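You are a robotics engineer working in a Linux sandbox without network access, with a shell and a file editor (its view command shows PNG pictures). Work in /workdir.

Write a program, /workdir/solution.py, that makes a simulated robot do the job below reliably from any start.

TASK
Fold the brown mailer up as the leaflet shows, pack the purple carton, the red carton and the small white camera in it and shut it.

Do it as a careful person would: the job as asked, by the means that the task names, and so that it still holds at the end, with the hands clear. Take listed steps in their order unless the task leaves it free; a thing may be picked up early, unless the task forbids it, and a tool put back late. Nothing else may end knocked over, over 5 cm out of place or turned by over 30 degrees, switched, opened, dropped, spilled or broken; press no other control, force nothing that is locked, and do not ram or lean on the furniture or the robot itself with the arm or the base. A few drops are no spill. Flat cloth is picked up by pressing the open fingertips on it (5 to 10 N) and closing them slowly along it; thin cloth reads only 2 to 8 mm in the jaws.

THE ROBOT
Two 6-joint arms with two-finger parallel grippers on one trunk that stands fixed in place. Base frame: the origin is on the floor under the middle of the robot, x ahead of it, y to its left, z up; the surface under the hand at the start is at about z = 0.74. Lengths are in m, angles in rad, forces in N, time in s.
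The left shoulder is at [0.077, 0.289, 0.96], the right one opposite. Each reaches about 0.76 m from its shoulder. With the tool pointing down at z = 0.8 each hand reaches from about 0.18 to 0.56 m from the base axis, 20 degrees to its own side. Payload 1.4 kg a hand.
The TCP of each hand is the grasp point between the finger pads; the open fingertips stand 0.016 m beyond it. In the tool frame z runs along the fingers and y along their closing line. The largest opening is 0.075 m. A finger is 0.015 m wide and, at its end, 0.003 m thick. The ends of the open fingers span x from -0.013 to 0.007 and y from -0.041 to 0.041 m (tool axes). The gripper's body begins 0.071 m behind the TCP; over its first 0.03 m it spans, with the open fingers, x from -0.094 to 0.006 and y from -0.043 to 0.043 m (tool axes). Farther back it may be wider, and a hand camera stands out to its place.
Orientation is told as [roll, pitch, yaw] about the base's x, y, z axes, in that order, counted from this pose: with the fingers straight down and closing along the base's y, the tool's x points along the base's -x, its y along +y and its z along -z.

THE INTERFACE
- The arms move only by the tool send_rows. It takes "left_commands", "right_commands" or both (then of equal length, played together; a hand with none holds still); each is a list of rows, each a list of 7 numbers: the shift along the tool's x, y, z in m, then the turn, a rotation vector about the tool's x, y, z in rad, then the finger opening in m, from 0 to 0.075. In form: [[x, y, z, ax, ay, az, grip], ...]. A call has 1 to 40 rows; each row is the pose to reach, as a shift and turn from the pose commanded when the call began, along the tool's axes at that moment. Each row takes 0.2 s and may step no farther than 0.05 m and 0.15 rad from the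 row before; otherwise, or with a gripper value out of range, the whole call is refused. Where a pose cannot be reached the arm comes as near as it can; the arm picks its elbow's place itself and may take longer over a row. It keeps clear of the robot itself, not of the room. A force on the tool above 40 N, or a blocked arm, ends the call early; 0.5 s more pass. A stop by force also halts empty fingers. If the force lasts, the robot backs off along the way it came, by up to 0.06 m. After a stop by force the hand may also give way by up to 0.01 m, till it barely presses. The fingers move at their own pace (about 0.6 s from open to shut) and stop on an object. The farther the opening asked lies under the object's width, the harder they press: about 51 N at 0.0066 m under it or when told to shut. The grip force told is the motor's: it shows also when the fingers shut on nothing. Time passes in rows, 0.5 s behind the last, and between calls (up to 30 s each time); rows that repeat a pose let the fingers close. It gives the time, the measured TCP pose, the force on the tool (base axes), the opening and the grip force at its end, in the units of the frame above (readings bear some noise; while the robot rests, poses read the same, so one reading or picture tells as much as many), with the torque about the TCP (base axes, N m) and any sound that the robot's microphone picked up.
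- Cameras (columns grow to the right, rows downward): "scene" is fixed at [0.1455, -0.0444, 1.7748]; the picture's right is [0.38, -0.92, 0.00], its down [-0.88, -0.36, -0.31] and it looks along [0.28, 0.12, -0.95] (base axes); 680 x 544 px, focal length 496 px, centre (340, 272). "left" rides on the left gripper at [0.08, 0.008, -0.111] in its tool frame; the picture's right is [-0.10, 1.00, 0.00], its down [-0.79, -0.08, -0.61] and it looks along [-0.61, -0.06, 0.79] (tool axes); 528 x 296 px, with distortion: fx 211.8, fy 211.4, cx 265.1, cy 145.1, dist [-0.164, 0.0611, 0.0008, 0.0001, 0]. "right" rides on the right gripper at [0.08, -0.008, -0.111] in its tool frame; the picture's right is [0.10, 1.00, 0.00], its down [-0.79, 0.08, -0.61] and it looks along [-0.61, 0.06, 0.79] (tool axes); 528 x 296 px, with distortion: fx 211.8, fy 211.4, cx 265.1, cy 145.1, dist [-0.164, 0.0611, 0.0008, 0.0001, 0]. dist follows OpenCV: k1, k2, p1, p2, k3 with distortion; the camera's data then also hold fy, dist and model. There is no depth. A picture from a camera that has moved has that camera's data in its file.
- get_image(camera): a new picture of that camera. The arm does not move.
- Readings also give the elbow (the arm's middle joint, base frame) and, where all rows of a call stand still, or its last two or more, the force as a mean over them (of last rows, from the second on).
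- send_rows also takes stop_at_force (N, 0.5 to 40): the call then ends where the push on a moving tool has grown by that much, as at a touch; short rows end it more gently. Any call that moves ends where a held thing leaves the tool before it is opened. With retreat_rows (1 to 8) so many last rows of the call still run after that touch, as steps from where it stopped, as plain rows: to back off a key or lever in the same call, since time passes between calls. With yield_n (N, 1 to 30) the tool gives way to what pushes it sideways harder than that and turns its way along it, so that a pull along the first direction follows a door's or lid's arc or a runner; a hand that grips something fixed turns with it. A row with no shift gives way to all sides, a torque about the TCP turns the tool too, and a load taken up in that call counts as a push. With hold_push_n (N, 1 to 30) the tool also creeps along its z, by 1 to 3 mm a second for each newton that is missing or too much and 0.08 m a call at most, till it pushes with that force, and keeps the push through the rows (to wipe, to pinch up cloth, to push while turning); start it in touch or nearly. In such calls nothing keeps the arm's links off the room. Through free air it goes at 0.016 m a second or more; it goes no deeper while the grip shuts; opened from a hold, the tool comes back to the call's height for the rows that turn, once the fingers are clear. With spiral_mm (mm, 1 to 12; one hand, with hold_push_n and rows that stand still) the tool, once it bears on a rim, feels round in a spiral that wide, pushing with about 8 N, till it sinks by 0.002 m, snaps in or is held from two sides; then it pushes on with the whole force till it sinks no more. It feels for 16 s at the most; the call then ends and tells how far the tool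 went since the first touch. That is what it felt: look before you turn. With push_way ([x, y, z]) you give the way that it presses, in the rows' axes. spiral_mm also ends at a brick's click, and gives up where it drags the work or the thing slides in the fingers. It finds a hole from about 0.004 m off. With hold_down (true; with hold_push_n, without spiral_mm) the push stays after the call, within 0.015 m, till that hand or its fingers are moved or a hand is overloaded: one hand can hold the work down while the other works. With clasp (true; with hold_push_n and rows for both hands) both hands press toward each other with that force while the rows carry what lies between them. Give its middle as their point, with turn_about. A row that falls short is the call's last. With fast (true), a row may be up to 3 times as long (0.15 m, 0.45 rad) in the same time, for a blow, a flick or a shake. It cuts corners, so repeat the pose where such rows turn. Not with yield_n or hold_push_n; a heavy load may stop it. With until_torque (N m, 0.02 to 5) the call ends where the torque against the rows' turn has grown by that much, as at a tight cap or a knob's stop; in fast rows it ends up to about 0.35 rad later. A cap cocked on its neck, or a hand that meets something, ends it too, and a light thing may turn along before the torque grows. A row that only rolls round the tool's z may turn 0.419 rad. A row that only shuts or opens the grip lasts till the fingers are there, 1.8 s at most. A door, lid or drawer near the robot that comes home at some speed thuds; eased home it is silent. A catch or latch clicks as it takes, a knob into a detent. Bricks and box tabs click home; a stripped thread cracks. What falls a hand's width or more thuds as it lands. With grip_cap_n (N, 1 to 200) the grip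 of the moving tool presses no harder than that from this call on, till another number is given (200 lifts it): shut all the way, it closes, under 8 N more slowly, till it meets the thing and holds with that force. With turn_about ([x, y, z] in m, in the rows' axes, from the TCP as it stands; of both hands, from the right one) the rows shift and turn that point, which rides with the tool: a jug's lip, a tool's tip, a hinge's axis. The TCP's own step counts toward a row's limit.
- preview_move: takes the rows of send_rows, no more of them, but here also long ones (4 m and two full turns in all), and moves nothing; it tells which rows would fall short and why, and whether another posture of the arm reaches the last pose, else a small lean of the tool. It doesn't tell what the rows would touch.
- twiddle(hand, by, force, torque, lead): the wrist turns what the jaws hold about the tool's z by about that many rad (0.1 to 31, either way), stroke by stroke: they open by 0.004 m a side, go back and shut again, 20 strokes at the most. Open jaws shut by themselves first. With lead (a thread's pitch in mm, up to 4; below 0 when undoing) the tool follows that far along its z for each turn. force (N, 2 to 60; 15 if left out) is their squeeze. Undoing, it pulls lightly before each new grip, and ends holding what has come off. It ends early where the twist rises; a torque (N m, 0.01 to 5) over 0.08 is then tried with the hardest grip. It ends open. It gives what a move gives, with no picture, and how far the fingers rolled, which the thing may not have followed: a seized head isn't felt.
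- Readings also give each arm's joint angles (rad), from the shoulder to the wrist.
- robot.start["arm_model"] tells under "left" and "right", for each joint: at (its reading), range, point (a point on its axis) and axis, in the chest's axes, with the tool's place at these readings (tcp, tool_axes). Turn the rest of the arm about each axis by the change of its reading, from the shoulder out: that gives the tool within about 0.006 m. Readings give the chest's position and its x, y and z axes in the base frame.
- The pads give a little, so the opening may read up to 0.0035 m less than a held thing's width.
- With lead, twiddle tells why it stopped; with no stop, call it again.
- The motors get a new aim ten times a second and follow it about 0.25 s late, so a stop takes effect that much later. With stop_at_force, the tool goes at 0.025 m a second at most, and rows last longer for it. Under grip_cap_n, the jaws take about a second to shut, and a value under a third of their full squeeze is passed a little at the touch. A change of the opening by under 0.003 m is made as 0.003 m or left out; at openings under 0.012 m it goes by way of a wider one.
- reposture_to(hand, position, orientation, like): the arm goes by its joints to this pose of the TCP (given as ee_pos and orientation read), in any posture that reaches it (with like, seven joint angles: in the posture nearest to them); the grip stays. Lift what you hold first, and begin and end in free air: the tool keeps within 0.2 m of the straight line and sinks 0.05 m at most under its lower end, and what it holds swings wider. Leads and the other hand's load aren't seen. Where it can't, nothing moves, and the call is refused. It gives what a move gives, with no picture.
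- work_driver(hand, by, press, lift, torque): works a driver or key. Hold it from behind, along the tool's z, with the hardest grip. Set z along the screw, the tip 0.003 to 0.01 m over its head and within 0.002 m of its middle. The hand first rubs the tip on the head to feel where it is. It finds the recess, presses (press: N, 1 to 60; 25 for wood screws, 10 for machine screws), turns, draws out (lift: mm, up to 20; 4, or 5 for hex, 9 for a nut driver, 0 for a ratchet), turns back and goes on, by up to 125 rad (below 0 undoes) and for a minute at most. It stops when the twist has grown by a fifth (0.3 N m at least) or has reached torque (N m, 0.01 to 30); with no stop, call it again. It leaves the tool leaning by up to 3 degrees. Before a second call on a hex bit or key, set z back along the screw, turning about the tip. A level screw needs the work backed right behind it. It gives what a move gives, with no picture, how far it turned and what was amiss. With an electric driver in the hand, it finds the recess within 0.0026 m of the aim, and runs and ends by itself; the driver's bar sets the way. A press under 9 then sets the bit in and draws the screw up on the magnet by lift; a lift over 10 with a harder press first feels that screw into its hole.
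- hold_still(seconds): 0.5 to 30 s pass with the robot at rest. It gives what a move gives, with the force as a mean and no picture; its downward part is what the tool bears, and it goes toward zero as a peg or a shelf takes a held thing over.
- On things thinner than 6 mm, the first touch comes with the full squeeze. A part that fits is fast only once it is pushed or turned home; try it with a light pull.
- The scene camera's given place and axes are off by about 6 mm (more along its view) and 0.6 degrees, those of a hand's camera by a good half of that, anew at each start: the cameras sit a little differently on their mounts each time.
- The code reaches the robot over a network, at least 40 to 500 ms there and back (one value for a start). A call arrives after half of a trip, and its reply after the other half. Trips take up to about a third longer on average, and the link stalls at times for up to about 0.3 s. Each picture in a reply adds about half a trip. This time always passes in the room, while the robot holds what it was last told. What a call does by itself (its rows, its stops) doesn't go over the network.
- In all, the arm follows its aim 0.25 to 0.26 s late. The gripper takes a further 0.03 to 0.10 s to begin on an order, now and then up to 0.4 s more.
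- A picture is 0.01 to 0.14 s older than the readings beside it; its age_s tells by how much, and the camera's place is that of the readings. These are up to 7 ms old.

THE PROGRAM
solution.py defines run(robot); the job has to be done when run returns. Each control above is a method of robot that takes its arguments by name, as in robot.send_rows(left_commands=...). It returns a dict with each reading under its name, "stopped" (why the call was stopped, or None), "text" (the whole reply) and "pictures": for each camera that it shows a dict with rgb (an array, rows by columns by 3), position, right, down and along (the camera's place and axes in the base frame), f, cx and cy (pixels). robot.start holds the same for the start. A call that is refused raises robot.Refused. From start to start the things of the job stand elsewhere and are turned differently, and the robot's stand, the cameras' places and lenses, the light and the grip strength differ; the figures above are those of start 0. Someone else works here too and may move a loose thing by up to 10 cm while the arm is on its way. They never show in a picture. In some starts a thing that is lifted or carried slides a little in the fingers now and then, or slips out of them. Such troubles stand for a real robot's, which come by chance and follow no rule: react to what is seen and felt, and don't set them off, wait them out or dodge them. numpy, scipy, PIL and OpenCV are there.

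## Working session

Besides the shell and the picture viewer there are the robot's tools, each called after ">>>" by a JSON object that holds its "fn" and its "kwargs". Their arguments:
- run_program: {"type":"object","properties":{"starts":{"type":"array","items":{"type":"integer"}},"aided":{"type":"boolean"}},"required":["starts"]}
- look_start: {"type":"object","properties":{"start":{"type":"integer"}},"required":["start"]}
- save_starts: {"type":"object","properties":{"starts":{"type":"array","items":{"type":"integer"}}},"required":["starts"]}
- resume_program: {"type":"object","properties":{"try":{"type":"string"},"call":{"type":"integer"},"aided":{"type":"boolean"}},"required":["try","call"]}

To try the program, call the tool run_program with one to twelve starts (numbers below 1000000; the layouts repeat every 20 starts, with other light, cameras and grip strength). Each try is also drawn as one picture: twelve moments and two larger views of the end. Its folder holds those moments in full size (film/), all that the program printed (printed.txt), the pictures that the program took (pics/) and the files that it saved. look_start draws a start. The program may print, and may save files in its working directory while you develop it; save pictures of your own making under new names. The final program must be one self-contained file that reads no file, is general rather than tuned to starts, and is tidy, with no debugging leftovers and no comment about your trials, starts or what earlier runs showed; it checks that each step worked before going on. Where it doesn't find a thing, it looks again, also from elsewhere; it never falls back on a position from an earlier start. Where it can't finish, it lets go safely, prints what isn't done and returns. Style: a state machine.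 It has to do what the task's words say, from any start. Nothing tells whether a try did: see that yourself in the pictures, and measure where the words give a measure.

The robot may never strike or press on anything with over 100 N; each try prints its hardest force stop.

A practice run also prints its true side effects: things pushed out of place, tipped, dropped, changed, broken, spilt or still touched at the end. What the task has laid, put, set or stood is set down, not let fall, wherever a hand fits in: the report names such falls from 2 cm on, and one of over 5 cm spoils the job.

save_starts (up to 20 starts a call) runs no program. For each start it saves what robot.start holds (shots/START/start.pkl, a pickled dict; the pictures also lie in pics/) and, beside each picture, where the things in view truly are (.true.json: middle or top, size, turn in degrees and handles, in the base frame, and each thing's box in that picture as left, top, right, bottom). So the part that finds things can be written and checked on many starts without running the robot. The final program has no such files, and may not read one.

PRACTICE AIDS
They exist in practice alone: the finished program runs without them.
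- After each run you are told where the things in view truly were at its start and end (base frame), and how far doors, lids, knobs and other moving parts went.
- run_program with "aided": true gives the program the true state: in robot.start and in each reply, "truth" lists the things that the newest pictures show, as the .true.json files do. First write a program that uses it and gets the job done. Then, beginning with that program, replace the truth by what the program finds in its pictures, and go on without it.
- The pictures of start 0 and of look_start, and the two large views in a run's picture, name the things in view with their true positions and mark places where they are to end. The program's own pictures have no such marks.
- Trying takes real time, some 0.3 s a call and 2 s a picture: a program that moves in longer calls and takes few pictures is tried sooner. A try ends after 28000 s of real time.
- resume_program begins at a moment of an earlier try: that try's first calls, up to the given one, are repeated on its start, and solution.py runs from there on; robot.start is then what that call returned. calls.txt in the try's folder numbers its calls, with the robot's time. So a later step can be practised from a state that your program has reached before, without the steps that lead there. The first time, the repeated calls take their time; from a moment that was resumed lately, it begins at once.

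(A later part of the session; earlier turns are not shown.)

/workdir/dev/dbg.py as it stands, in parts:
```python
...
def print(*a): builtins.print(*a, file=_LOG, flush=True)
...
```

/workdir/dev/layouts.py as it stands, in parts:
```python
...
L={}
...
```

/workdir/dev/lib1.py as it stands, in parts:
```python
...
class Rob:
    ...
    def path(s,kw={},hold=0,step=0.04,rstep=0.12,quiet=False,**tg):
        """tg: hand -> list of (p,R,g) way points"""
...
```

```bash
cd /workdir && cat src/g_pack.py src/h_lid.py
```

```text
# ---------------------------------------------------------------- packing

class Thing(NamedTuple):
    name: str
    side: str           # the hand that takes it
    size: Sequence      # length, width and height in mm
    floor: float        # the height it is set down at


THINGS = [Thing("purple carton", "right", (75, 48, 16), CARD), Thing("red carton", "right", (75, 48, 16), CARD + 16),
          Thing("small white camera", "left", (62, 52, 28), CARD)]
SOFT = 9        # N of grip for the things
PITCH = 32      # the fingers' tilt while they hold a thing, which keeps the hand clear of the lid


BESIDE = Way((-30, 185, 118), (PITCH, 0, 0), 72)
STAGE = (60, 190)       # where a thing is laid down for a better grasp
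HULL = np.array([(88, 0, -121, 24), (-20, 0, -70, 62), (-80, 0, -70, 56), (-44, 0, -170, 40), (-44, 0, -240, 48)]) * MM    # balls


class Packer(Folder):
    def has_room(self, hand, target):
        """Whether the hand reaches a pose clear of the mailer, and with its camera over the lane that the blank took up."""
        balls = carry(target, HULL[:, :3])
        u, v, _ = carry(inverse(self.box), balls).T
        beside = np.hypot(np.maximum(np.abs(u) - 0.07, 0), np.maximum(np.abs(v) - 0.1, 0)) > HULL[:, 3]
        in_lane = hand.sign * (balls[0, 1] - self.lane) < 0.25 or balls[0, 2] > TABLE + 0.115
        return beside.all() and in_lane and hand.reaches(target)

    def choose_grasp(self, hand, thing, place):
        """The best grasp for which there is room, and whether it suits packing."""
        options = product((0, 8, -8, 16, -16, 24, -24), (PITCH, PITCH + 6, PITCH + 12, PITCH + 18), (0, -18))
        for skew, pitch, shift in sorted(options, key=lambda o: abs(o[0]) / 8 + (o[1] - PITCH) / 7 - o[2] / 6):
            turn = skew * DEG
            grasp = Way((shift, 0, 2 + thing.size[2] / 4), (pitch * np.cos(turn), -pitch * np.sin(turn), skew), 72)
            if all(self.has_room(hand, way.within(place, hand.sign)[0]) for way in (grasp, grasp.back(65), grasp.back(90).up(30))):
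                return grasp, abs(skew) <= 8 and pitch <= PITCH + 6 and not shift
        raise Trouble(f"there is no room to grasp the {thing.name}")

    def take(self, hand, thing):
        """Pick a thing up, with a second look from just above it. Returns the grasp and whether it suits packing, if it holds."""
        place = self.find(hand, thing)
        for _ in range(4):
            grasp, suits = self.choose_grasp(hand, thing, place)
            self.go({hand: [grasp.back(90).up(30), grasp.back(65)]}, frame=place)
            before, place = place, self.find(hand, thing)
            if np.linalg.norm(gap(before, place)[:3]) < 0.012:
                break
            self.go({hand: [grasp.back(90).up(30)]}, frame=before)
        self.go({hand: [grasp.back(40), grasp]}, 0.07, place)
        self.trace(hand, ['at'], grasp, 0)
        held = grasp._replace(opening=30)
        self.go({hand: [held]}, 0.06, place, grip_cap_n=SOFT, rest=4)
        self.trace(hand, ['shut'], grasp, 0)
        self.go({hand: [held.up(12)] + suits * [held.back(90).up(30)]}, 0.12, place, tries=1)
        return (held, suits) if self.holds(hand, thing) else (None, False)

    @staticmethod
    def holds(hand, thing):
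        return -5 < hand.width / MM - thing.size[1] < 14

    def set_down(self, hand, spot, opening):
        self.go({hand: [spot, spot._replace(push=-3 * UP)]}, 0.04)
        self.trace(hand, ['down'], spot, 0)
        free = spot._replace(opening=opening)
        self.go({hand: [spot, free, free]}, 0.06)
        return free

    def lay_nearer(self, hand, held):
        spot = held._replace(tip=np.add(held.tip, (*STAGE, 0)))
        self.go({hand: [spot.up(12)]}, 0.12, tries=1)
        self.go({hand: [self.set_down(hand, spot, 72).back(30).up(90)]})

    def put_in(self, hand, thing, held):
        """Carry the held thing in between the wings and set it down."""
        spot = held._replace(tip=(7, 32, held.tip[2] + thing.floor), angles=(np.hypot(*held.angles[:2]), 0, 0))
        route = [(-50, 175, 114), (-50, 14, 112), (2, 16, 102), (7, 20, 66), (7, 32, 52)]
        self.go({hand: [spot._replace(tip=tip) for tip in route]}, 0.15, tries=1)
        self.trace(hand, ['over'], spot, 0)
        free = self.set_down(hand, spot, thing.size[1] + 8)
        self.go({hand: [free._replace(tip=tip) for tip in route[::-1]]}, 0.15)

    def pack(self, thing):
        hand = self.arms.hands[thing.side]
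        for _ in range(6):
            self.go({hand: [BESIDE]})
            held, suits = self.take(hand, thing)
            print('held', held and np.round(held.angles), suits)
            if suits:
                return self.put_in(hand, thing, held)
            if held:
                self.lay_nearer(hand, held)


# ---------------------------------------------------------------- the lid

def face(name, point, **angles):
    """A point on a panel's outer face in mm, and the direction that folds the panel further."""
    frame = panel_frames(np.eye(4), {key.replace("_", " "): angle for key, angle in {"back": 90, **angles}.items()})[name]
    return carry(frame, np.array([*point, 0]) * MM) / MM, frame[:3, 2]


# The tuck flap's way into the mailer: the lid's angle and its own, the fingers' pitch and opening, and both torques in N mm.
TUCK = np.array([(2, 0, 2, 0, 60, 0), (4, 20, 24, 0, 100, 220), (4, 40, 44, 0, 100, 220), (3, 60, 63, 0, 90, 220), (2, 78, 80, 0, 80, 220),
                 (6, 88, 74, 28, 150, 200), (12, 98, 66, 38, 220, 200), (19, 106, 58, 38, 230, 200), (27, 113, 52, 38, 230, 200),
                 (35, 120, 48, 38, 230, 200), (43, 125, 48, 38, 230, 200), (50, 122, 50, 0, 230, 140), (57, 119, 53, 0, 230, 120),
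                 (64, 116, 56, 0, 230, 110)])
PINCHED = 4     # up to this step the flap lies between the jaws


class Closer(Packer):
    def hold_wall(self, hand):
        """Pinch a side wall near the front and press the mailer to the table by it."""
        across = Way((-8, 100, 54), (52, 0, 0), 34)
        self.go({hand: [across._replace(tip=(-20, 110, 125), angles=(35, 0, 0)), across._replace(tip=(-12, 100, 86))]})
        self.go({hand: [across]}, 0.08)
        pinch = across._replace(opening=10, grip=0)
        self.go({hand: [pinch, pinch]}, grip_cap_n=200)
        self.hold(hand, pinch._replace(push=-5 * UP))

    def leave_wall(self, hand):
        here = Way(self.where(hand), (52, 0, 0), 30)
        self.go({hand: [here._replace(opening=10, grip=0)]}, 0.1)
        self.go({hand: [here, here._replace(tip=(-14, 100, 90)), here._replace(tip=(-20, 150, 115), angles=(35, 10, 0))]}, 0.12)

    def fold_wing(self, hand, last=170):
        """Fold a wing flat against the lid with a fingertip, so that it springs back to about a right angle."""

        def way(angle, extra=0.0):
            lean = np.interp(angle, (0, 20, 90, 140), (0, 6, 0, -8))
            point, onward = face("left wing", (132.5 + 42, 92 + 43), lid=lean, left_wing=angle)
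            tilt = [np.interp(angle, (0, 90, 130, 170), values) for values in ((15, 22, 45, 52), (45, 42, 25, 15))]
            force = resistance(max(angle, 0), 111) / 43 * (angle > 0) + extra
            return Way(point - 5 * onward, (*tilt, 0), push=force * onward), onward

        behind = way(-15)[0]
        self.go({hand: [behind._replace(tip=(0, 200, 130), angles=(15, 30, 0)), behind._replace(tip=(80, 195, 140)), behind]})
        self.drive(hand, way, np.linspace(10, last, 12), rigid=True)
        self.work(hand, [way(last, -0.5)[0]], 0.08, rigid=True, rest=10)
        self.note("over*")
        back = [way(angle)[0]._replace(push=(0, 0, 0)) for angle in (150, 125, 100, 75)]
        self.work(hand, back + [back[-1]._replace(tip=(-10, 170, 135), angles=(25, 20, 0))], 0.14)

    @staticmethod
    def on_lid(angle, force=0.0, clear=0.0):
        """A fingertip on the lid's outer face, and the direction that shuts the lid."""
        point, onward = face("lid", (132.5 + 62, 45), lid=angle)
        return Way(point + (3, 0, 2) - clear * onward, (3, 48, 0), push=force * onward), onward

    def tuck_in(self, hand, other):
        """Turn the tuck flap down between the jaws, then push it in with one fingertip while the other hand leans the lid."""
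        v = np.clip(-30 - hand.sign * self.box[1, 3] / MM / 2, -30, 30)

        def ways(step, radius, extras=(0, 0)):
            lid, tuck, pitch, opening, lid_torque, tuck_torque = (np.interp(step, range(len(TUCK)), column) for column in TUCK.T)
            angles = (0, 45, -90, pitch)
            point, onward = face("tuck", (252 + radius, v), lid=lid, tuck=tuck)
            if step > PINCHED:
                force = tuck_torque / radius + extras[0]
                rest = lid_torque - force * (radius + 119.5 * np.cos(tuck * DEG))
                point -= np.interp(lid + tuck - pitch, (0, 70), (0, 4.5)) * onward
                return (Way(point, angles, opening, 1, force * onward), onward), self.on_lid(lid, max(rest, 0) / 62 + extras[1])
            lever = np.cross(point - on_panel("lid", (252, v), back=90, lid=lid), OUT)
            push = (lid_torque - tuck_torque) / 120 * face("lid", (252, 0), lid=lid)[1] - 4 * UP
            pinch = Way(point + onward * CARD / 2, angles, push=push, twist=(push @ lever - tuck_torque) * OUT)
            return (pinch, 0 * UP), (self.on_lid(lid, 0, 4)[0], 0 * UP)

        pinch = ways(0, 44)[0][0]._replace(push=(0, 0, 0), twist=(0, 0, 0))
        astride = pinch._replace(opening=56)
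        self.go({hand: [((-10, 170, 190), (15, 25, -45), 56), astride._replace(tip=(50, 150, 255)), astride._replace(tip=(55, v + 35, 270))],
                 other: [((20, 190, 125), (20, 25, 0)), ((105, 170, 160), (8, 40, 0)), self.on_lid(-10, 0, 12)[0]]}, grip_cap_n=200)
        self.go({hand: [astride], other: [self.on_lid(-4, 0, 7)[0]]}, 0.08)
        self.go({hand: [pinch] * 4})
        self.trace(hand, ['pinch'], pinch, 0)
        radius, extras = self.where(hand)[2] - on_panel("lid", (252, 0), back=90)[2], np.zeros(2)
        for first in range(0, len(TUCK) - 1):
            halfway, (work, lean) = ways(first + 0.5, radius, extras), ways(first + 1, radius, extras)
            self.go({hand: [halfway[0][0], work[0]], other: [halfway[1][0], lean[0]]}, 0.06)
            lags = np.array([(work[0].tip - self.where(hand, 1)) @ work[1], (lean[0].tip - self.where(other)) @ lean[1]])
            extras = np.clip(extras + (0.08, 0.15) * np.clip(lags, -12, 15), -2, 4)
            self.trace(hand, [first + 1], work[0], extras[0])
            if first > 3: self.trace(other, [first + 1], lean[0], extras[1])
        self.note("in*")
        last = work[0]._replace(push=(0, 0, 0))
        self.go({hand: [last, last._replace(tip=last.tip + (-25, 0, 18))], other: [self.on_lid(65, 4)[0]]}, 0.06)
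        self.note("free*")
        for angle in (70, 77, 84, 92):
            self.go({other: [self.on_lid(angle, 6)[0]]}, 0.04)
            self.trace(other, [angle], self.on_lid(angle)[0], 0)
        self.go({other: [self.on_lid(92, 18)[0]]}, 0.04, rest=5)
        self.note("home*")
        self.go({other: [self.on_lid(90)[0], self.on_lid(90)[0].up(70)]}, 0.06, rest=10)
        self.note("end*")
```

```bash
cd /workdir && cat dev/dbg.py dev/e22.py dev/e30.py dev/e31.py dev/f.sh dev/layouts.py
```

```text
# ---------------------------------------------------------------- development only
import builtins, pickle, time
np.set_printoptions(precision=4, suppress=True, linewidth=200)
_LOG = open('out.txt', 'w')
def print(*a): builtins.print(*a, file=_LOG, flush=True)
def tool(az, tilt, yaw):
    return rot(np.array([np.sin(az * DEG), -np.cos(az * DEG), 0]) * tilt * DEG) @ rot_z(yaw * DEG) @ DOWN
VIEWS = ((170, 25), (90, 10)); QUIET = False; TRACE = False
RESUME = None
class Counted:
    def __init__(s, robot): s._r = robot; s.n = 0; s.start = robot.start; s.Refused = robot.Refused
    def __getattr__(s, k):
        f = getattr(s._r, k)
        def call(**a): s.n += 1; return f(**a)
        return call
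class Dev(Closer):
    def __init__(s, robot):
        s.rep = type(robot).__name__ == 'Rep'; s.tr = {}; s.tbox = None; s.at = None
        if not s.rep: robot = Counted(robot)
        if RESUME and not s.rep: robot.start = dict(robot.start, **RESUME['start']); robot.n = RESUME['n']
        super().__init__(robot); s.robot = robot
        if RESUME and not s.rep:
            s.at = RESUME['name']; s.__dict__.update(RESUME['cell'])
            for h in s.both: h.__dict__.update(RESUME[h.side]); h.push = np.r_[h.push, 0, 0, 0][:6]
            s.__dict__.setdefault('pinned_at', s.box)
            if isinstance(getattr(s, 'pinned', None), tuple): s.pinned = (s.arms.hands[s.pinned[0]], Way(*(s.pinned[1] if len(s.pinned) == 2 else s.pinned[1:])))
    def ck(s, name):
        if s.rep: return
        plain = lambda v: isinstance(v, (np.ndarray, dict, float, int, str, type(None)))
        st = dict(name=name, n=s.robot.n, start={k: v for k, v in {**s.robot.start, **s.arms.reply}.items() if k not in ('pictures', 'text')}, cell={k: v for k, v in s.__dict__.items() if plain(v) and k not in ('at', 'rep')})
        if getattr(s, 'pinned', None): st['cell']['pinned'] = (s.pinned[0].side, tuple(s.pinned[1]))
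        for h in s.both: st[h.side] = {k: v for k, v in h.__dict__.items() if plain(v)}
        pickle.dump(st, open(f'ck_{name}.pkl', 'wb')); print('CK', name, s.robot.n, 't=%.0f' % s.arms.reply['t'])
    def begin(s):
        if s.rep: s.box = s.robot.base()
        else:
            s.survey(); s.truth('left', 'right'); s.tbox = s.truebox(); s.box0 = s.box
    def truebox(s):
        m = s.tr['brown mailer']; yaw = (m['yaw'] + 90) * DEG
        return on_table(*m['centre'][:2], yaw)
    def refresh(s):
        if s.rep: B = s.robot.base(); s.box = on_table(B[0, 3], B[1, 3], rotvec(B[:3, :3])[2])
        else: s.box = s.box0 @ inverse(s.tbox) @ s.truebox()
    def truth(s, *cams, tag='', views=()):
        if s.rep:
            print(tag, s.robot.report())
            if views: s.robot.snap(*views, tag=tag)
            s.tr = {k: dict(now=v) for k, v in s.robot.angles().items()}; return s.tr
        seen = {}
        for c in cams or ('scene', 'left', 'right'):
            r = s.robot.get_image(camera=c)
            for t in r.get('truth') or []: seen[t['name'].replace('brown mailer ', '')] = t
        sh = lambda n: n.replace('left ', 'l').replace('right ', 'r').replace('front ear', 'FE').replace('back ear', 'BE')
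        m = seen.get('brown mailer', {})
        if tag or s.changed(seen): print(tag, '   box', m.get('centre'), m.get('yaw'), m.get('tilt'), ' '.join('%s=%.0f' % (sh(k), t['now']) for k, t in seen.items() if abs(t.get('now', 0) - s.tr.get(k, {}).get('now', 0)) >= 1))
        s.tr.update(seen); return s.tr
    def note(s, tag):
        if s.rep and QUIET and tag[:4] != 'rest': return
        s.truth(tag=tag, views=VIEWS if '*' in tag else ())
    def go(s, ways, speed=0.2, frame=None, say=False, **opts):
        st = super().go(ways, speed, frame, **opts); r = s.arms.reply; f = s.box if frame is None or isinstance(frame, dict) else frame
        extra = {k: v for k, v in r.items() if not (k.startswith(('left_', 'right_', 'chest', 'left joints', 'right joints')) or k in ('text', 't', 'truth', 'pictures', 'stopped', 'stops so far'))}
        if st or extra: print('   **', (st or '')[:80], extra)
        for h, v in ways.items():
            w = Way(*v[-1]); sg = h.sign
            p = carry(inverse(f) @ h.pose, np.array([0, sg * w[3] * h.width / 2, .016])) * 1000 * [1, sg, 1]
            if say or (np.linalg.norm(p - w[0]) > 12 and not (len(ways) > 1 and h is getattr(s, 'pinned', [0])[0]) and not TRACE): print('  %.0f' % r['t'], h.side[0], 'cmd', np.round(w[0]), 'err', np.round(p - w[0], 1), 'F', np.round(f[:3, :3].T @ h.force * [1, sg, 1], 1), 'w %.1f' % (h.width * 1000))
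        return st
    def trace(s, h, steps, w, extra):
        if TRACE: print('   ', steps[-1] if isinstance(steps[-1], str) else round(float(steps[-1]), 1), 'err', np.round(s.where(h, w[3]) - w[0], 1), 'x%.1f w%.1f F%.0f' % (extra, h.width * 1000, h.force[2]), s.news())
    def dump(s, *names):
        B = inverse(s.truebox())
        for n in names:
            t = s.tr[n]; print('     ', n, np.round(carry(B, t['centre']) * 1000, 1), {k: v for k, v in t.items() if k not in ('name', 'box', 'centre')})
    def changed(s, seen): return any(abs(t.get('now', 0) - s.tr.get(k, {}).get('now', 0)) >= 1 for k, t in seen.items())
    def tip(s, h, finger=0): return np.round(carry(inverse(s.box) @ h.pose, [0, h.sign * finger * h.width / 2, .016]) * 1000 * [1, h.sign, 1], 1)
    def news(s):
        if s.rep: return s.robot.report()
        now = dict(x.split('=') for x in s.live().replace('lid wing', 'W').replace('left', 'l').split(' ') if '=' in x); m = s.tr.get('brown mailer', {}); now['box'] = '%s,%s,%s' % (m['centre'][0], m['centre'][1], m['yaw']) if m else ''
        old = getattr(s, 'old', {}); s.old = {**old, **now}
        return ' '.join(f'{k}={v}' for k, v in now.items() if old.get(k) != v)
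    def live(s):
        if s.rep: return s.robot.report()
        sh = lambda n: n.replace('brown mailer ', '').replace('left ', 'l').replace('right ', 'r').replace('front ear', 'FE').replace('back ear', 'BE').replace(' wall', '')
        T = s.arms.reply.get('truth') or []; m = [t for t in T if t['name'] == 'brown mailer']
        for t in T: s.tr[t['name'].replace('brown mailer ', '')] = t
        return ' '.join('%s=%.0f' % (sh(t['name']), t['now']) for t in T if abs(t.get('now', 0)) >= 1) + ''.join(' box %s %s t%s' % (t['centre'], t['yaw'], t['tilt']) for t in m)
    def mv(s, h, pts, speed=.1, tag='', **o):
        st = Cell.go(s, {h: pts}, speed, **o); w = Way(*pts[-1])
        print(tag, np.round(w[0]), 'err', np.round(s.tip(h, w[3]) - w[0], 1), 'F', h.force * [1, h.sign, 1], 'w%.0f' % (h.width * 1000), s.live(), (st or '')[:90], *[v for k, v in s.arms.reply.items() if 'sound' in k or 'heard' in k]); return st
SETUP=dict(box=(.369,.002,-2)); TRACE=True; VIEWS=((200,35),); FIRST=0; STOP='lock2'; FROM=None
def stages(c):
    h,o=c.both[::-1] if FIRST else c.both
    def start():
        c.begin(); c.go({**c.hover(h),**c.hover(o)}); c.truth('left','right')
    def slide():
        c.slide(on_table(.385,c.box[1,3],0)); b=c.box; c.note('slid'); c.refresh(); print('belief err',gap(c.box,b)[[0,1,5]]*[1000,1000,57.3])
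    def be(h):
        c.go({h:[((20,160,120),(15,7,0),50,1),((80,165,90),(20,7,0),50,1)]})
        for i in range(3):
            c.flick(h,BACK_EAR); c.note('set')
            if c.tr[h.side+' back ear']['now']>3: break
        c.turn_over(h,BACK_EAR,170,3.5); c.note('rest*'); c.refresh()
    def front():
        c.pin(o,0,15,(0,45,0)); c.go({h:[((-110,105,90),(4,16,-90),75,-1)]})
        assert c.prise(h,FRONT_WALL)
        c.note('set'); c.refresh(); c.turn_over(h,FRONT_WALL,138,10); c.note('rest'); c.refresh()
    def fe1():
        c.go({h:[((-80,120,130),(15,15,-50),30),((-70,145,120),(6,0,0),36)]}); c.fold_front_ear(h); c.note('rest*'); c.refresh()
    def fe2():
        c.go(c.hover(h)); c.unpin(((0,40,100),(0,35,0)),*c.hover(o)[o])
        c.pin(h,20,50,(0,22,0)); c.go({o:[((-70,145,120),(6,0,0),36)]}); c.fold_front_ear(o); c.note('rest*'); c.refresh()
    def preset():
        if c.rep and FROM=='preset': c.pin(h,20,50,(0,22,0)); c.go({o:[((60,150,120),(15,10,0),36)]})
        def pre(x):
            c.go({x:[((0,170,120),(12,7,0),75,1),((-10,250,80),(12,7,0),75,1)]}); assert c.prise(x,INNER_WALL); c.note('set'); c.refresh()
        pre(o); c.go(c.hover(o,20,170)); c.unpin(*c.hover(h,0,150)[h]); c.pin(o,20,50,(0,22,0)); pre(h)
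        c.go(c.hover(h,0,170)); c.unpin(*c.hover(o,40,150)[o])
    def back():
        c.go({h:[((5,70,110),(10,20,-50)),((5,30,90),(12,25,-90)),((0,20,14),(14,32,-90))]}); c.press(h,Way((0,20,4),(14,32,-90)))
        c.go({o:[((100,110,110),(10,0,0),36)]}); c.held=tuple(c.raise_back_wall(o))
        c.unpin(((-10,60,90),(14,30,-90)),((-20,115,118),(20,15,-55),40)); c.pinned=o,Way(*c.held); c.pinned_at=c.box; c.note('held*'); c.refresh()
    def clamp():
        c.truth('scene','left','right')
        held=c.pinned[1]; c.hold(h,c.clamp_ears(h)); c.note('clamped*'); c.refresh()
        c.leave_ear(o,held); c.note('free*'); assert c.rep or min(c.tr['front wall']['now'],c.tr['back wall']['now'],c.tr[o.side+' back ear']['now'])>86
    def side(o,h):
        c.refresh()
        c.go({o:[((-10,160,120),(24,7,0),60,1),((-10,250,80),(15,7,0),60,1)]}); c.lift_side(o); c.note('lifted')
        c.roll_side(o); c.note('rolled*')
    def lock1():
        w=c.lock_side(o); c.note('locked'); c.refresh(); a=c.pinned[1].angles; c.hold(o,w); c.let_go(h,a); c.note('free*')
    def lock2():
        c.lock_side(h); c.note('locked'); c.refresh(); c.let_go(h,(42,0,0)); c.let_go(o,(42,0,0)); c.go({**c.hover(h,0,170),**c.hover(o,0,170)}); c.note('free*')
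    return dict(start=start,slide=slide,front=front,fe1=fe1,be1=lambda:be(h),fe2=fe2,be2=lambda:be(o),preset=preset,back=back,clamp=clamp,rolledright=lambda:side(o,h),lock1=lock1,side2=lambda:side(h,o),lock2=lock2)
def run(robot):
    c=Dev(robot); on=not (c.at or FROM)
    if c.at: globals()["FROM"]=None
    if FROM: c.begin()
    for name,f in stages(c).items():
        if name==FROM: on=True
        if on:
            print('--',name)
            try: f()
            except AssertionError: print('FAILED'); return
            c.ck(name)
        if name==c.at: on=True; c.truth('left','right')
        if name==STOP: break
BOXED={'front':90,'back':90,'front ear':90,'back ear':90,'outer':90,'top':90,'inner':90,'wing':92}
SETUP=dict(box=(.398,.002,0),angles=BOXED,items={'purple carton':((.495,-.225,.07),(.075,.048,.016)),'red carton':((.693,-.189,-.5),(.075,.048,.016)),'small white camera':((.483,.225,.09),(.062,.052,.028))},xt=.353); TRACE=True; VIEWS=((250,20),); STOP='tuck'; FROM='tuck'
early=stages; SWAP=0
def item(c,n):
    if c.rep: b=c.robot.d.body(n); return on_table(*b.xpos[:2],rotvec(b.xmat.reshape(3,3))[2])
    t=c.tr[n]; return c.box0@inverse(c.tbox)@on_table(*t['centre'][:2],((t['yaw']+180)%180-90)*DEG)
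def stages(c):
    L,R=c.both
    def wing(h,o):
        if c.rep and FROM=='wing1' and h is L: c.go({**c.hover(L,0,170),**c.hover(R,0,170)})
        c.refresh(); c.hold_wall(o); c.note('held'); c.refresh(); c.fold_wing(h); c.note('rest*'); c.leave_wall(o); c.note('left')
    def pack():
        if c.rep and FROM=='pack': c.go({**c.hover(L,-20,190),**c.hover(R,-20,190)})
        c.lane=c.box[1,3]
        def find(h,t):
            c.truth(h.side); p=item(c,t.name); print('  found',np.round(p[:2,3]*1000)); return p
        c.find=find
        for t in THINGS:
            c.refresh(); c.pack(t); c.note('put*')
            print(t.name,gap(c.box,item(c,t.name))[[0,1,5]]*[1000,1000,57.3],c.tr.get(t.name))
    def tuck():
        if c.rep: c.go({L:[BESIDE],R:[BESIDE]})
        h,o=(L,R) if c.box[1,3]<.02 else (R,L)
        h,o=(o,h) if SWAP else (h,o)
        c.refresh(); c.tuck_in(h,o)
    return dict(early(c),wing1=lambda:wing(L,R),wing2=lambda:wing(R,L),pack=pack,tuck=tuck)
exec(open('/workdir/dev/e22.py').read()); exec(open('/workdir/dev/e30.py').read())
#!/bin/bash
# replica output filter
sed 's/[LR]\(tip\|fin\)[+-]\/[a-z ]*\(carton\|camera\):[0-9]*//g; s/[lr][FB]E\/[a-z]*:[0-9]*//g; s/  */ /g' | cut -c1-${1:-200}
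import json,glob,numpy as np
L={}
for s in range(20):
    T={}
    for f in glob.glob(f'/workdir/shots/{s}/pics/*.true.json'):
        for t in json.load(open(f))['things']: T[t['name']]=t
    L[s]=T
if __name__=='__main__':
    print([ (k,v) for k,v in L[7].items() if 'mailer ' not in k or 'goal' in k][:8])
    for s,T in L.items():
        m=T['brown mailer']; c=np.array(m['centre'][:2]); y=(m['yaw']+90+180)%360-180; a=np.radians(y); R=np.array([[np.cos(a),np.sin(a)],[-np.sin(a),np.cos(a)]])
        o=f'{s:2d} box {c[0]*1000:4.0f} {c[1]*1000:4.0f} {y:4.0f} |'
        for n in ('purple carton','red carton','small white camera'):
            t=T.get(n)
            o+= ' %s (%3.0f %4.0f y%4.0f) uv(%3.0f %4.0f)'%(n[0],*np.array(t['centre'][:2])*1000,t['yaw'],*(R@(t['centre'][:2]-c)*1000)) if t else ' '*32
        print(o)
```

```bash
cd /workdir && cat dev/rep.py && python3 dev/layouts.py | cut -c1-200 | tail -21
```

```text
"""Own physics replica with a mock of the robot's interface (no pictures)."""
import sys, os, pickle, mujoco, numpy as np, cv2
from scipy.spatial import ConvexHull
G = {}
for f in ('a_base', 'c_model'): exec(open(f'/workdir/src/{f}.py').read(), G)
globals().update({k: v for k, v in G.items() if not k.startswith('__')})
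ST = pickle.load(open('/workdir/shots/0/start.pkl', 'rb'))
KP = np.array([80, 80, 80, 10, 10, 10.]); FR = np.array([0.005, 0.014, 0.010, 0.008, 0.008, 0.009])
def S(a): return ' '.join('%.5f' % x for x in np.ravel(a))
def quat(R): return Rotation.from_matrix(R).as_quat()[[3, 0, 1, 2]]
def boxpts(x, y, z): return np.array([[a, b, c] for a in x for b in y for c in z], float)
def cyl(c, ax, r, h):
    ax = unit(ax); a = unit(np.cross(ax, [.3, .5, .8])); b = np.cross(ax, a)
    return np.array([np.array(c) + s * h * ax + r * (np.cos(t) * a + np.sin(t) * b) for s in (1, -1) for t in np.arange(10) * np.pi / 5])
def fsec(z, x0): t = 3 + (16 - z) * 22 / 84; return [(6.5 if z < 10 else 5.5, 0, z), (6.5 if z < 10 else 5.5, t, z), (x0, 0, z), (x0, min(t, 3 + (16 - z) * .12), z)]
FING = [np.array(fsec(16, -5) + fsec(0, -12)), np.array(fsec(0, -12) + fsec(-8, -27) + fsec(-38, -55) + fsec(-58, -94) + fsec(-68, -94))]
BODY = {'rail': boxpts((-94, 6), (-43, 43), (-85, -70)), 'cyl': cyl((-44, 0, -141), (0, 0, 1), 31, 56), 'cam': boxpts((72, 102), (-20, 20), (-136, -106)), 'brk': boxpts((-14, 80), (-12, 12), (-140, -125))}
from scipy.optimize import nnls
def hulldist(A, B):
    c = A.mean(0); M = np.zeros((5, len(A) + len(B))); M[:3, :len(A)] = (A - c).T; M[:3, len(A):] = (c - B).T; M[3, :len(A)] = 10; M[4, len(A):] = 10
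    return nnls(M, np.array([0, 0, 0, 10., 10]), maxiter=500)[1]
class Refused(Exception): pass
class Rep:
    Refused = Refused
    def __init__(s, box=(.35, .03, 0), angles={}, k=1.4, mu=.45, muc=.4, items=None, earbase=True, yt=-.358, xt=.353):
        s.my = {}; s.meshes = {}; s.col = {}; s.ch = {h: Chain(ST['arm_model'][h], np.array([0, 0, .96])) for h in SIDES}
        def geom(name, pts, col, extra=''):
            s.meshes[name] = np.array(pts); s.col[name] = col; return f'<geom name="{name}" type="mesh" mesh="{name}" {extra}/>'
        def panel(n):
            par, pt, ax, o = PANELS[n]; o = o.copy(); c = o.mean(0)
            if n == 'front': o = o[[0, 1, 2, -1]]
            if par: o[:2] += np.cross(ax, [0, 0, 1])[:2] * -.0004
            L = np.linalg.norm(o[1] - o[0]); kk = k * L; s.my[n] = k * L
            j = '<freejoint name="box"/>' if not par else f'<joint name="{n}" pos="{S(pt)}" axis="{S(ax)}" stiffness="{kk}" frictionloss="{kk * .1}" damping="{kk * .02}" armature="1e-4" range="-2.0 {2.44 if n in ("front", "back") else 3.1}" solreffriction=".004 1" solimpfriction=".999 .9999 .001"/>'
            g = geom(n, [[*p, z] for p in o for z in (0, CARD * MM)], (110, 160, 205), f'density="190" friction="{muc}" contype="2" conaffinity="7"')
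            return f'<body name="{n}">{j}{g}' + ''.join(panel(m) for m in PANELS if PANELS[m][0] == n) + '</body>'
        def arm(h):
            ch = s.ch[h]; x = ''; T = ch.tool; P = ch.points; A = ch.axes; rob = 'contype="4" conaffinity="7" mass="0" friction=".65" priority="2"'; c = h[0].upper()
            for i, m in enumerate((.5, 1.2, 1., .45, .4, .7)):
                com = (P[i] + P[i + 1]) / 2 if i < 5 else carry(T, [-.03, 0, -.1])
                x += f'<body name="{h}{i}" gravcomp="1"><inertial pos="{S(com)}" mass="{m}" diaginertia="{S([m * .002] * 3)}"/><joint name="{h}{i}" pos="{S(P[i])}" axis="{S(A[i])}" armature="{.03 if i < 3 else .004}" frictionloss="{KP[i] * FR[i]}" solreffriction=".004 1" solimpfriction=".999 .9999 .001"/>'
                if i == 2: x += geom(c + 'fore', cyl((P[2] + P[3]) / 2 + [0, 0, .03], P[3] - P[2], .035, .13), (230, 230, 230), rob)
                if i == 3: x += geom(c + 'j4', cyl(P[3], A[3], .032, .035), (90, 90, 90), rob) + geom(c + 'j5', cyl(P[4] + unit(P[4] - P[5]) * [1, 1, 0] * .03, A[4], .03, .03), (90, 90, 90), rob)
            for n, p in BODY.items(): x += geom(c + n, carry(T, p * MM), (70, 70, 70), rob)
            for sg in (1, -1):
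                x += f'<body name="{h}f{sg}" gravcomp="1"><inertial pos="{S(T[:3, 3])}" mass=".05" diaginertia="1e-5 1e-5 1e-5"/><joint name="{h}f{sg}" type="slide" axis="{S(T[:3, 1] * sg)}" range="0 .0375" armature=".3" damping="60"/>'
                x += ''.join(geom(f'{c}{"tip" if i == 0 else "fin"}{"+" if sg * SIDES[h] > 0 else "-"}', carry(T, p * [1, sg, 1] * MM), (60, 60, 60) if i else (40, 40, 120), rob) for i, p in enumerate(FING)) + '</body>'
            return x + '</body>' * 6
        st = 'contype="1" conaffinity="6"'
        w = f'<geom name="table" type="plane" size="2 2 .1" pos="0 0 .74" friction="{mu}" priority="1" {st}/>' + geom('shelf', boxpts((-.075, .17), (-.44, .44), (.8, .855)), (120, 120, 120), st)
        w += geom('shirts', boxpts((xt - .115, xt + .115), (yt - .095, yt + .095), (.74, .782)), (60, 60, 200), st) + geom('bottles', boxpts((xt + .127, xt + .215), (yt - .043, yt + .103), (.74, .824)), (90, 160, 90), st)
        w += geom('tray', boxpts((xt - .123, xt + .123), (yt + .677, yt + .94), (.74, .775)), (40, 80, 120), st) + geom('teal', boxpts((xt - .06, xt + .08), (yt + .72, yt + .9), (.74, .84)), (130, 130, 20), st)
        w += geom('leaflet', np.array([[xt + a, yt + b, c] for a, c in ((.28, .74), (.43, .995), (.43, .74)) for b in (.51, .94)]), (220, 220, 220), st)
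        for n, (p, sz) in (items or {}).items():
            w += f'<body name="{n}" pos="{S([p[0], p[1], TABLE + sz[2] / 2])}" euler="0 0 {p[2]}"><freejoint/>' + geom(n, boxpts(*[(-a / 2, a / 2) for a in sz]), (160, 60, 160), 'contype="2" conaffinity="7" mass=".04" friction=".5"') + '</body>'
        w += panel('base') + arm('left') + arm('right')
        act = ''.join(f'<position joint="{h}{i}" kp="{KP[i]}" kv="{KP[i] * .07}"/>' for h in SIDES for i in range(6)) + ''.join(f'<position joint="{h}f1" kp="15000" forcerange="-100 100"/>' for h in SIDES)
        eq = ''.join(f'<joint joint1="{h}f1" joint2="{h}f-1" solref=".004 1" solimp=".99 .999 .001"/>' for h in SIDES)
        ex = ''.join(f'<exclude body1="{h}{a}" body2="{h}{b}"/>' for h in SIDES for a, b in [(2, 5), (3, 5), ('f1', 'f-1'), (3, 'f1'), (3, 'f-1')])
        ex += ''.join(f'<exclude body1="base" body2="{h} {e} ear"/>' for h in SIDES for e in ('front', 'back') if not earbase)
        ex += ''.join(f'<exclude body1="{h} outer" body2="{h} inner"/>' for h in SIDES)
        ms = ''.join(f'<mesh name="{n}" vertex="{S(p)}"/>' for n, p in s.meshes.items())
        s.m = m = mujoco.MjModel.from_xml_string(f'<mujoco><compiler angle="radian"/><option timestep=".002" integrator="implicitfast" cone="elliptic" impratio="10"/><default><geom solref=".005 1" solimp=".98 .995 .0005"/></default><asset>{ms}</asset><worldbody>{w}</worldbody><actuator>{act}</actuator><equality>{eq}</equality><contact>{ex}</contact></mujoco>')
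        s.d = d = mujoco.MjData(m); s.names = [n for n in PANELS if n != 'base']; s.qa = np.array([m.joint(n).qposadr[0] for n in s.names])
        s.ja = {h: np.array([m.joint(f'{h}{i}').qposadr[0] for i in range(6)]) for h in SIDES}
        d.joint('box').qpos = [box[0], box[1], TABLE, *quat(rot_z(box[2] * DEG))]
        a = np.array([angles.get(n, angles.get(n.split(' ', 1)[-1], 0)) for n in s.names]) * DEG; d.qpos[s.qa] = a; m.qpos_spring[s.qa] = a * .9; s.My = np.array([s.my[n] for n in s.names]); s.top = np.where(a > 0, a * .9 / .565 + 19 * DEG, 0); s.jid = [m.joint(n).id for n in s.names]
        s.q = {h: s.ch[h].at.copy() for h in SIDES}; s.cmd = {h: s.ch[h].tool.copy() for h in SIDES}; s.g = {h: .075 for h in SIDES}; s.gn = dict(s.g); s.err = {h: np.eye(4) for h in SIDES}
        for h in SIDES:
            for sg in (1, -1): d.joint(f'{h}f{sg}').qpos = .0375
        s.y0 = 19 * DEG; s.u = np.zeros(12); s.cons = {}; s.gaps = {}; s.peak = np.zeros((2, len(s.names))); s.latched = set(); s.frames = []; s.hull = {n: ConvexHull(p) for n, p in s.meshes.items()}
        for h in SIDES:
            s.cmd[h] = pose([.27, SIDES[h] * .26, 1.0], DOWN); s.q[h] = s.ch[h].solve(s.cmd[h], s.ch[h].at); d.qpos[s.ja[h]] = s.q[h] - s.ch[h].at
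        s.u = np.r_[[d.qpos[s.ja[h]] for h in SIDES]].ravel(); s.run(.1); s.start = dict(s.reply(), arm_model=ST['arm_model']); s.clear()
    def near(s):
        m = s.m
        if not hasattr(s, 'pairs'):
            L, R, T = [[n for n in s.meshes if f(n)] for f in (lambda n: n[0] == 'L', lambda n: n[0] == 'R', lambda n: n in ('shelf', 'shirts', 'bottles', 'tray', 'teal', 'leaflet'))]
            s.pairs = [(a, b, .025 if any(x[1:] in ('j4', 'j5', 'fore') for x in (a, b)) else .010) for a in L for b in R] + [(a, b, .012) for a in L + R for b in T]
            s.pid = np.array([(m.geom(a).id, m.geom(b).id) for a, b, _ in s.pairs]); s.d2 = mujoco.MjData(m); s.arm = [n for n in L + R if n[1:4] != 'tip']
        s.d2.qpos[:] = s.d.qpos
        for h in SIDES: s.d2.qpos[s.ja[h]] = s.q[h] - s.ch[h].at
        mujoco.mj_kinematics(m, s.d2); a, b = s.pid.T
        for d in (s.d, s.d2):
            P = {}
            for i in np.nonzero(np.linalg.norm(d.geom_xpos[a] - d.geom_xpos[b], axis=1) < m.geom_rbound[a] + m.geom_rbound[b] + .025)[0]:
                x, y, lim = s.pairs[i]
                if d is s.d2 and y[0] != 'R' and y != 'shelf': continue
                for n in (x, y):
                    if n not in P: P[n] = s.pts(n, d); P[n] = (P[n], P[n].min(0), P[n].max(0))
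                if max((P[x][1] - P[y][2]).max(), (P[y][1] - P[x][2]).max()) > lim: continue
                g = hulldist(P[x][0], P[y][0]); key = x + '~' + y
                if g < lim: s.gaps[key] = min(s.gaps.get(key, 99), g * 1000)
        for n in s.arm:
            g = s.pts(n)[:, 2].min() - TABLE
            if g < (.004 if 'fin' in n else .012): s.gaps[n + '~table'] = min(s.gaps.get(n + '~table', 99), g * 1000)
    def pts(s, n, d=None):
        b = (d or s.d).body(s.m.geom(n).bodyid[0]); return s.meshes[n] @ b.xmat.reshape(3, 3).T + b.xpos
    def clear(s): s.cons = {}; s.gaps = {}; s.peak[:] = s.d.qpos[s.qa]
    def run(s, dur, q0=None):
        m, d = s.m, s.d; n = int(round(dur / .02)); q1 = np.r_[[s.q[h] - s.ch[h].at for h in SIDES]].ravel(); f = np.zeros(6)
        for i in range(n):
            s.u += .13 * ((q1 if q0 is None else q0 + (q1 - q0) * (i + 1) / n) - s.u); d.ctrl[:12] = s.u
            for j, h in enumerate(SIDES): s.gn[h] += np.clip(s.g[h] - s.gn[h], -.0025, .0025); d.ctrl[12 + j] = s.gn[h] / 2
            mujoco.mj_step(m, d, 10); a = d.qpos[s.qa]; p = m.qpos_spring[s.qa]
            p = np.clip(p, np.where(a > s.y0, np.maximum(.565 * (a - s.y0), 0), a - 41 * DEG), a + 41 * DEG)
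            s.top = np.maximum(s.top, a); m.jnt_stiffness[s.jid] = .9 * s.My / np.maximum(15 * DEG, s.top - np.maximum(.565 * (s.top - s.y0), 0))
            for h in SIDES:
                ix = [s.names.index(f'{h} {x}') for x in ('outer', 'top', 'inner')]
                if abs(a[ix[0]] / DEG - 90) < 8 and abs(a[ix].sum() / DEG - 270) < 6: s.latched.add(h)
                if h in s.latched: p[ix] = np.pi / 2; m.jnt_stiffness[[m.joint(s.names[k]).id for k in ix]] = 4
            m.qpos_spring[s.qa] = p; s.peak = np.array([np.minimum(s.peak[0], a), np.maximum(s.peak[1], a)])
            if i % 10 == 9: s.near()
            if i % 2 == 0:
                for k in range(d.ncon):
                    g1, g2 = d.contact.geom[k]
                    if g1 == 0 and m.geom_contype[g2] == 2: continue
                    mujoco.mj_contactForce(m, d, k, f)
                    if f[0] > .15: key = '/'.join(sorted((m.geom(g1).name, m.geom(g2).name))); s.cons[key] = max(s.cons.get(key, 0), f[0])
    def reply(s):
        r = dict(stopped=None, t=s.d.time, text='')
        for h in SIDES:
            ch = s.ch[h]; q = s.d.qpos[s.ja[h]] + ch.at; T, J = ch.jacobian(q); F = -np.linalg.solve(J.T, KP * (s.q[h] - q))
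            r.update({h + '_ee_pos': T[:3, 3], h + '_orientation': Rotation.from_matrix(T[:3, :3] @ DOWN).as_euler('xyz'), h + '_joint angles': np.insert(q, 2, 0), h + '_ft_force': F[:3], h + '_grip_width': 2 * s.d.joint(h + 'f1').qpos[0]})
        return r
    def send_rows(s, left_commands=None, right_commands=None, **kw):
        rows = {h: r for h, r in (('left', left_commands), ('right', right_commands)) if r}; c0 = dict(s.cmd)
        if 'grip_cap_n' in kw:
            for h in rows: s.m.actuator_forcerange[12 + list(SIDES).index(h)] = np.array([-2, 2]) * min(50, kw['grip_cap_n'])
        for i in range(len(next(iter(rows.values())))):
            q0 = np.r_[[s.q[h] - s.ch[h].at for h in SIDES]].ravel()
            for h, r in rows.items(): s.cmd[h] = c0[h] @ nudge(np.array(r[i][:6])); s.q[h] = s.ch[h].solve(s.cmd[h], s.q[h]); s.g[h] = r[i][6]
            s.run(.2, q0)
        s.run(.6); return s.reply()
    def reposture_to(s, hand, position, orientation):
        s.cmd[hand] = pose(position, Rotation.from_euler('xyz', orientation).as_matrix() @ DOWN); s.q[hand] = s.ch[hand].solve(s.cmd[hand], s.q[hand]); s.run(.4); return s.reply()
    def hold_still(s, seconds): s.run(seconds); return s.reply()
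    def base(s): b = s.d.body('base'); return pose(b.xpos, b.xmat.reshape(3, 3))
    def angles(s): return dict(zip(s.names, s.d.qpos[s.qa] / DEG))
    def report(s):
        sh = lambda n: n.replace('left ', 'l').replace('right ', 'r').replace('front ear', 'FE').replace('back ear', 'BE')
        B = s.base(); rv = rotvec(B[:3, :3]) / DEG; a = s.d.qpos[s.qa] / DEG; lo, hi = s.peak / DEG
        t = ' '.join(f'{sh(n)}={x:.0f}' + (f'[{l:.0f}..{u:.0f}]' if max(u - x, x - l) > 4 and (u - x > 4 and x - l > 4 or True) else '') for n, x, l, u in zip(s.names, a, lo, hi) if u - l > 2)
        t = f'    box {B[0, 3] * 1000:.0f} {B[1, 3] * 1000:.0f} z{(B[2, 3] - TABLE) * 1000:.0f} yaw {rv[2]:.0f} | {t} | ' + ' '.join(f'{sh(k)}:{v:.0f}' for k, v in s.cons.items() if not (k[1:4] == 'tip' and k.endswith('/base') and v < 30) and (k[0] in 'LR' or v > 2.5)) + ''.join(f' !{k}={v:.0f}' for k, v in s.gaps.items())
        s.clear(); return t
    def draw(s, az, el, size=330, span=.42, at=(0, 0, .08)):
        az, el = az * DEG, el * DEG; f = -np.array([np.cos(el) * np.cos(az), np.cos(el) * np.sin(az), np.sin(el)]); r = unit(np.cross(f, [0, 0, 1.])); dn = np.cross(f, r)
        c = s.base()[:3, 3] * [1, 1, 0] + [0, 0, TABLE] + at; im = np.full((size, size, 3), 245, np.uint8); zb = np.full((size, size), 1e9); X, Y = np.meshgrid(np.arange(size), np.arange(size))
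        for n, p in s.meshes.items():
            if n in ('shelf', 'leaflet', 'teal') and el < 60 * DEG: continue
            b = s.d.body(s.m.geom(n).bodyid[0]); R = b.xmat.reshape(3, 3); V = (p @ R.T + b.xpos - c) @ np.array([r, dn, f]).T * size / span + [size / 2, size / 2, 0]
            for tri, eq in zip(s.hull[n].simplices, s.hull[n].equations):
                N = np.array([r, dn, f]) @ R @ eq[:3]
                if N[2] > -1e-3: continue
                mk = np.zeros((size, size), np.uint8); cv2.fillConvexPoly(mk, np.round(V[tri, :2]).astype(np.int32), 1); ys, xs = np.nonzero(mk)
                z = np.clip(V[tri[0], 2] - (N[0] * (xs - V[tri[0], 0]) + N[1] * (ys - V[tri[0], 1])) / N[2], V[tri, 2].min(), V[tri, 2].max()); ok = z < zb[ys, xs]
                zb[ys[ok], xs[ok]] = z[ok]; im[ys[ok], xs[ok]] = np.clip(np.array(s.col[n]) * (.8 + .45 * N @ [-.45, -.6, -.5]) + 15, 0, 255)
        e = cv2.Laplacian(np.minimum(zb, 600).astype(np.float32), cv2.CV_32F); im[e > 2.5] = 0
        return im
    def snap(s, *views, tag='', **kw):
        for v in views or ((200, 35),): im = s.draw(*v, **kw); cv2.putText(im, tag, (3, 12), 0, .45, (200, 0, 0)); s.frames.append(im)
    def save(s, cols=4):
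        if s.frames:
            fr = s.frames + [s.frames[0] * 0] * (-len(s.frames) % cols); cv2.imwrite('/workdir/tmp/a.png', np.vstack([np.hstack(fr[i:i + cols]) for i in range(0, len(fr), cols)]))
def load(*extra):
    import glob
    g = {}; os.chdir('/workdir/tmp')
    for f in sorted(glob.glob('/workdir/src/[a-y]_*.py')) + ['/workdir/dev/dbg.py'] + [f'/workdir/dev/{e}.py' for e in extra]: exec(compile(open(f).read(), f, 'exec'), g)
    g['print'] = print; g['PLAY'][:] = 0; g['Hand'].bend = lambda s, j, h: np.zeros(6); return g
def one(a):
    import io, contextlib, traceback
    i, spec = a; out = io.StringIO()
    with contextlib.redirect_stdout(out):
        g = load(sys.argv[1]); su = dict(g.get('SETUP', {})); b = list(su.get('box', (.355, .03, 0)))
        for kv in spec.split(','):
            if '=' not in kv: b[1] = float(kv)
            elif kv[:2] == 'x=': b[0] = float(kv[2:])
            elif kv[:4] == 'yaw=': b[2] = float(kv[4:])
            elif kv[0].isupper(): g[kv.split('=')[0]] = eval(kv.split('=')[1])
            else: su[kv.split('=')[0]] = eval(kv.split('=')[1].replace(';', ','))
        su.update(box=b); su.setdefault('yt', b[1] - .39); r = Rep(**su); print('==', spec)
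        try: g['run'](r)
        except (g['Trouble'], AssertionError) as e: print('TROUBLE', e, [f.lineno for f in traceback.extract_tb(e.__traceback__) if 'src/f' in f.filename or 'dev/r' in f.filename][1:])
        finally:
            if i == 0: r.save(g.get('COLS', 4))
if __name__ == '__main__':
    with multiprocessing.Pool(2) as p:
        for o in p.imap(one, list(enumerate(sys.argv[2:] or ['0.04']))): print(o, end='')
[('brown mailer', {'name': 'brown mailer', 'centre': [0.314, -0.009, 0.741], 'size': [0.206, 0.123, 0.003], 'yaw': -104.0, 'tilt': 0, 'foot_top_z': [0.74, 0.743], 'box': [112, 3, 263, 110]}), ('purple
 0 box  294   17   -2 | p (467 -181 y-108) uv(180 -192) r (598 -184 y -71) uv(311 -190) s (474  261 y -71) uv(171  250)
 1 box  402  128    4 | p (520  -95 y -90) uv(102 -231) r (621  -86 y -74) uv(204 -229) s (539  371 y-100) uv(154  233)
 2 box  278   34   -6 | p (461 -183 y -97) uv(205 -197) r (568 -168 y-104) uv(310 -171) s (470  239 y -75) uv(170  224)
 3 box  386  123   -2 | p (508  -96 y -94) uv(130 -215) r (643  -93 y -97) uv(264 -207) s (534  343 y -89) uv(140  225)
 4 box  253   78   -4 | p (454 -128 y -73) uv(215 -191) r (616 -132 y -89) uv(377 -184) s (466  305 y -89) uv(197  241)
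 5 box  325  -16    7 | p (483 -228 y-103) uv(131 -230) r (621 -241 y -83) uv(266 -259) s (533  232 y -87) uv(237  221)
 6 box  330  -51    2 | p (459 -269 y -81) uv(121 -222) r (619 -279 y -95) uv(281 -238) s (496  179 y -86) uv(174  224)
 7 box  314   -9  -14 | p (520 -245 y -90) uv(257 -179) r (638 -212 y -94) uv(363 -119) s (527  215 y -93) uv(152  269)
 8 box  334   50    0 | p (536 -157 y -86) uv(202 -207) r (661 -133 y-118) uv(327 -183) s (477  287 y -95) uv(143  237)
 9 box  437  -40    6 | p (578 -237 y -86) uv(120 -211) r (672 -231 y -88) uv(214 -215) s (602  203 y -58) uv(189  224)
10 box  421   22   -1 | p (520 -195 y -90) uv(103 -215) r (671 -187 y -92) uv(254 -205) s (561  281 y -73) uv(135  261)
11 box  369    2   -2 | p (495 -225 y -86) uv(134 -222) r (634 -232 y-119) uv(273 -225) s (483  225 y -85) uv(106  227)
12 box  276   34  -11 | p (470 -195 y -90) uv(234 -188) r (577 -168 y-112) uv(334 -141) s (454  241 y -90) uv(135  237)
13 box  321    4   -3 | p (470 -195 y -90) uv(159 -191) r (610 -164 y -67) uv(297 -153) s (448  221 y -95) uv(115  223)
14 box  259   11    2 | p (479 -221 y-106) uv(212 -240) r (624 -238 y-109) uv(356 -262) s (429  212 y -75) uv(177  195)
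15 box  322   50    7 | p (524 -128 y -77) uv(179 -201) r (654 -136 y -81) uv(307 -225) s (489  300 y -80) uv(196  228)
16 box  357   79   -1 | p (481 -140 y -76) uv(128 -217) r (599 -141 y -76) uv(246 -216) s (500  323 y -99) uv(139  246)
17 box  340   60   -9 | p (474 -170 y -87) uv(168 -206) r (587 -169 y -86) uv(280 -188) s (489  290 y-110) uv(111  250)
18 box  331   48  -13 | p (534 -193 y -85) uv(252 -189) r (655 -176 y -56) uv(366 -145) s (554  250 y-124) uv(172  247)
19 box  269   58   17 | p (475 -112 y -65) uv(147 -223) r (609 -111 y -96) uv(276 -261) s (472  323 y -99) uv(272  194)
```

```bash
cd /workdir && python3 - <<'E'
import sys; sys.path.insert(0,'dev')
from layouts import L
import numpy as np
names=set()
for s in L: names|=set(n for n in L[s] if not n.startswith('brown mailer '))
print(names)
for s in (0,2,4,14,19,9):
    m=L[s]['brown mailer']['centre']
    print(s,m,[(n,t.get('centre') or t.get('top'),t.get('size')) for n,t in L[s].items() if not n.startswith('brown') and 'carton' not in n and 'camera' not in n])
E
python3 - <<'E'
import cv2,numpy as np
ims=[cv2.imread(f'/workdir/shots/{s}/pics/000_scene.png')[40:420,60:620] for s in (4,14,19,2,12,13)]
ims=[cv2.resize(i,None,fx=.85,fy=.85,interpolation=cv2.INTER_AREA) for i in ims]
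cv2.imwrite('/workdir/tmp/a.png',np.vstack([np.hstack(ims[:3]),np.hstack(ims[3:])]))
E
```

```text
{'folded yellow t-shirt', 'travel bottle', 'small white camera', 'folded red t-shirt', 'purple carton', 'red carton', 'brown mailer'}
0 [0.294, 0.017, 0.741] []
2 [0.278, 0.034, 0.741] [('folded red t-shirt', [0.303, -0.358, 0.771], [0.189, 0.229, 0.021]), ('folded yellow t-shirt', [0.301, -0.355, 0.75], [0.189, 0.229, 0.021]), ('travel bottle', [0.503, -0.386, 0.782], [0.029, 0.029, 0.084])]
4 [0.253, 0.078, 0.741] [('travel bottle', [0.445, -0.22, 0.782], [0.029, 0.029, 0.084])]
14 [0.259, 0.011, 0.741] [('travel bottle', [0.445, -0.378, 0.782], [0.029, 0.029, 0.084]), ('folded red t-shirt', [0.303, -0.408, 0.771], [0.189, 0.229, 0.021])]
19 [0.269, 0.058, 0.741] [('travel bottle', [0.445, -0.278, 0.782], [0.029, 0.029, 0.084]), ('folded red t-shirt', [0.303, -0.308, 0.771], [0.189, 0.229, 0.021]), ('folded yellow t-shirt', [0.301, -0.305, 0.75], [0.189, 0.229, 0.021])]
9 [0.437, -0.04, 0.741] [('folded red t-shirt', [0.403, -0.408, 0.771], [0.189, 0.229, 0.021]), ('folded yellow t-shirt', [0.401, -0.405, 0.75], [0.189, 0.229, 0.021])]
```

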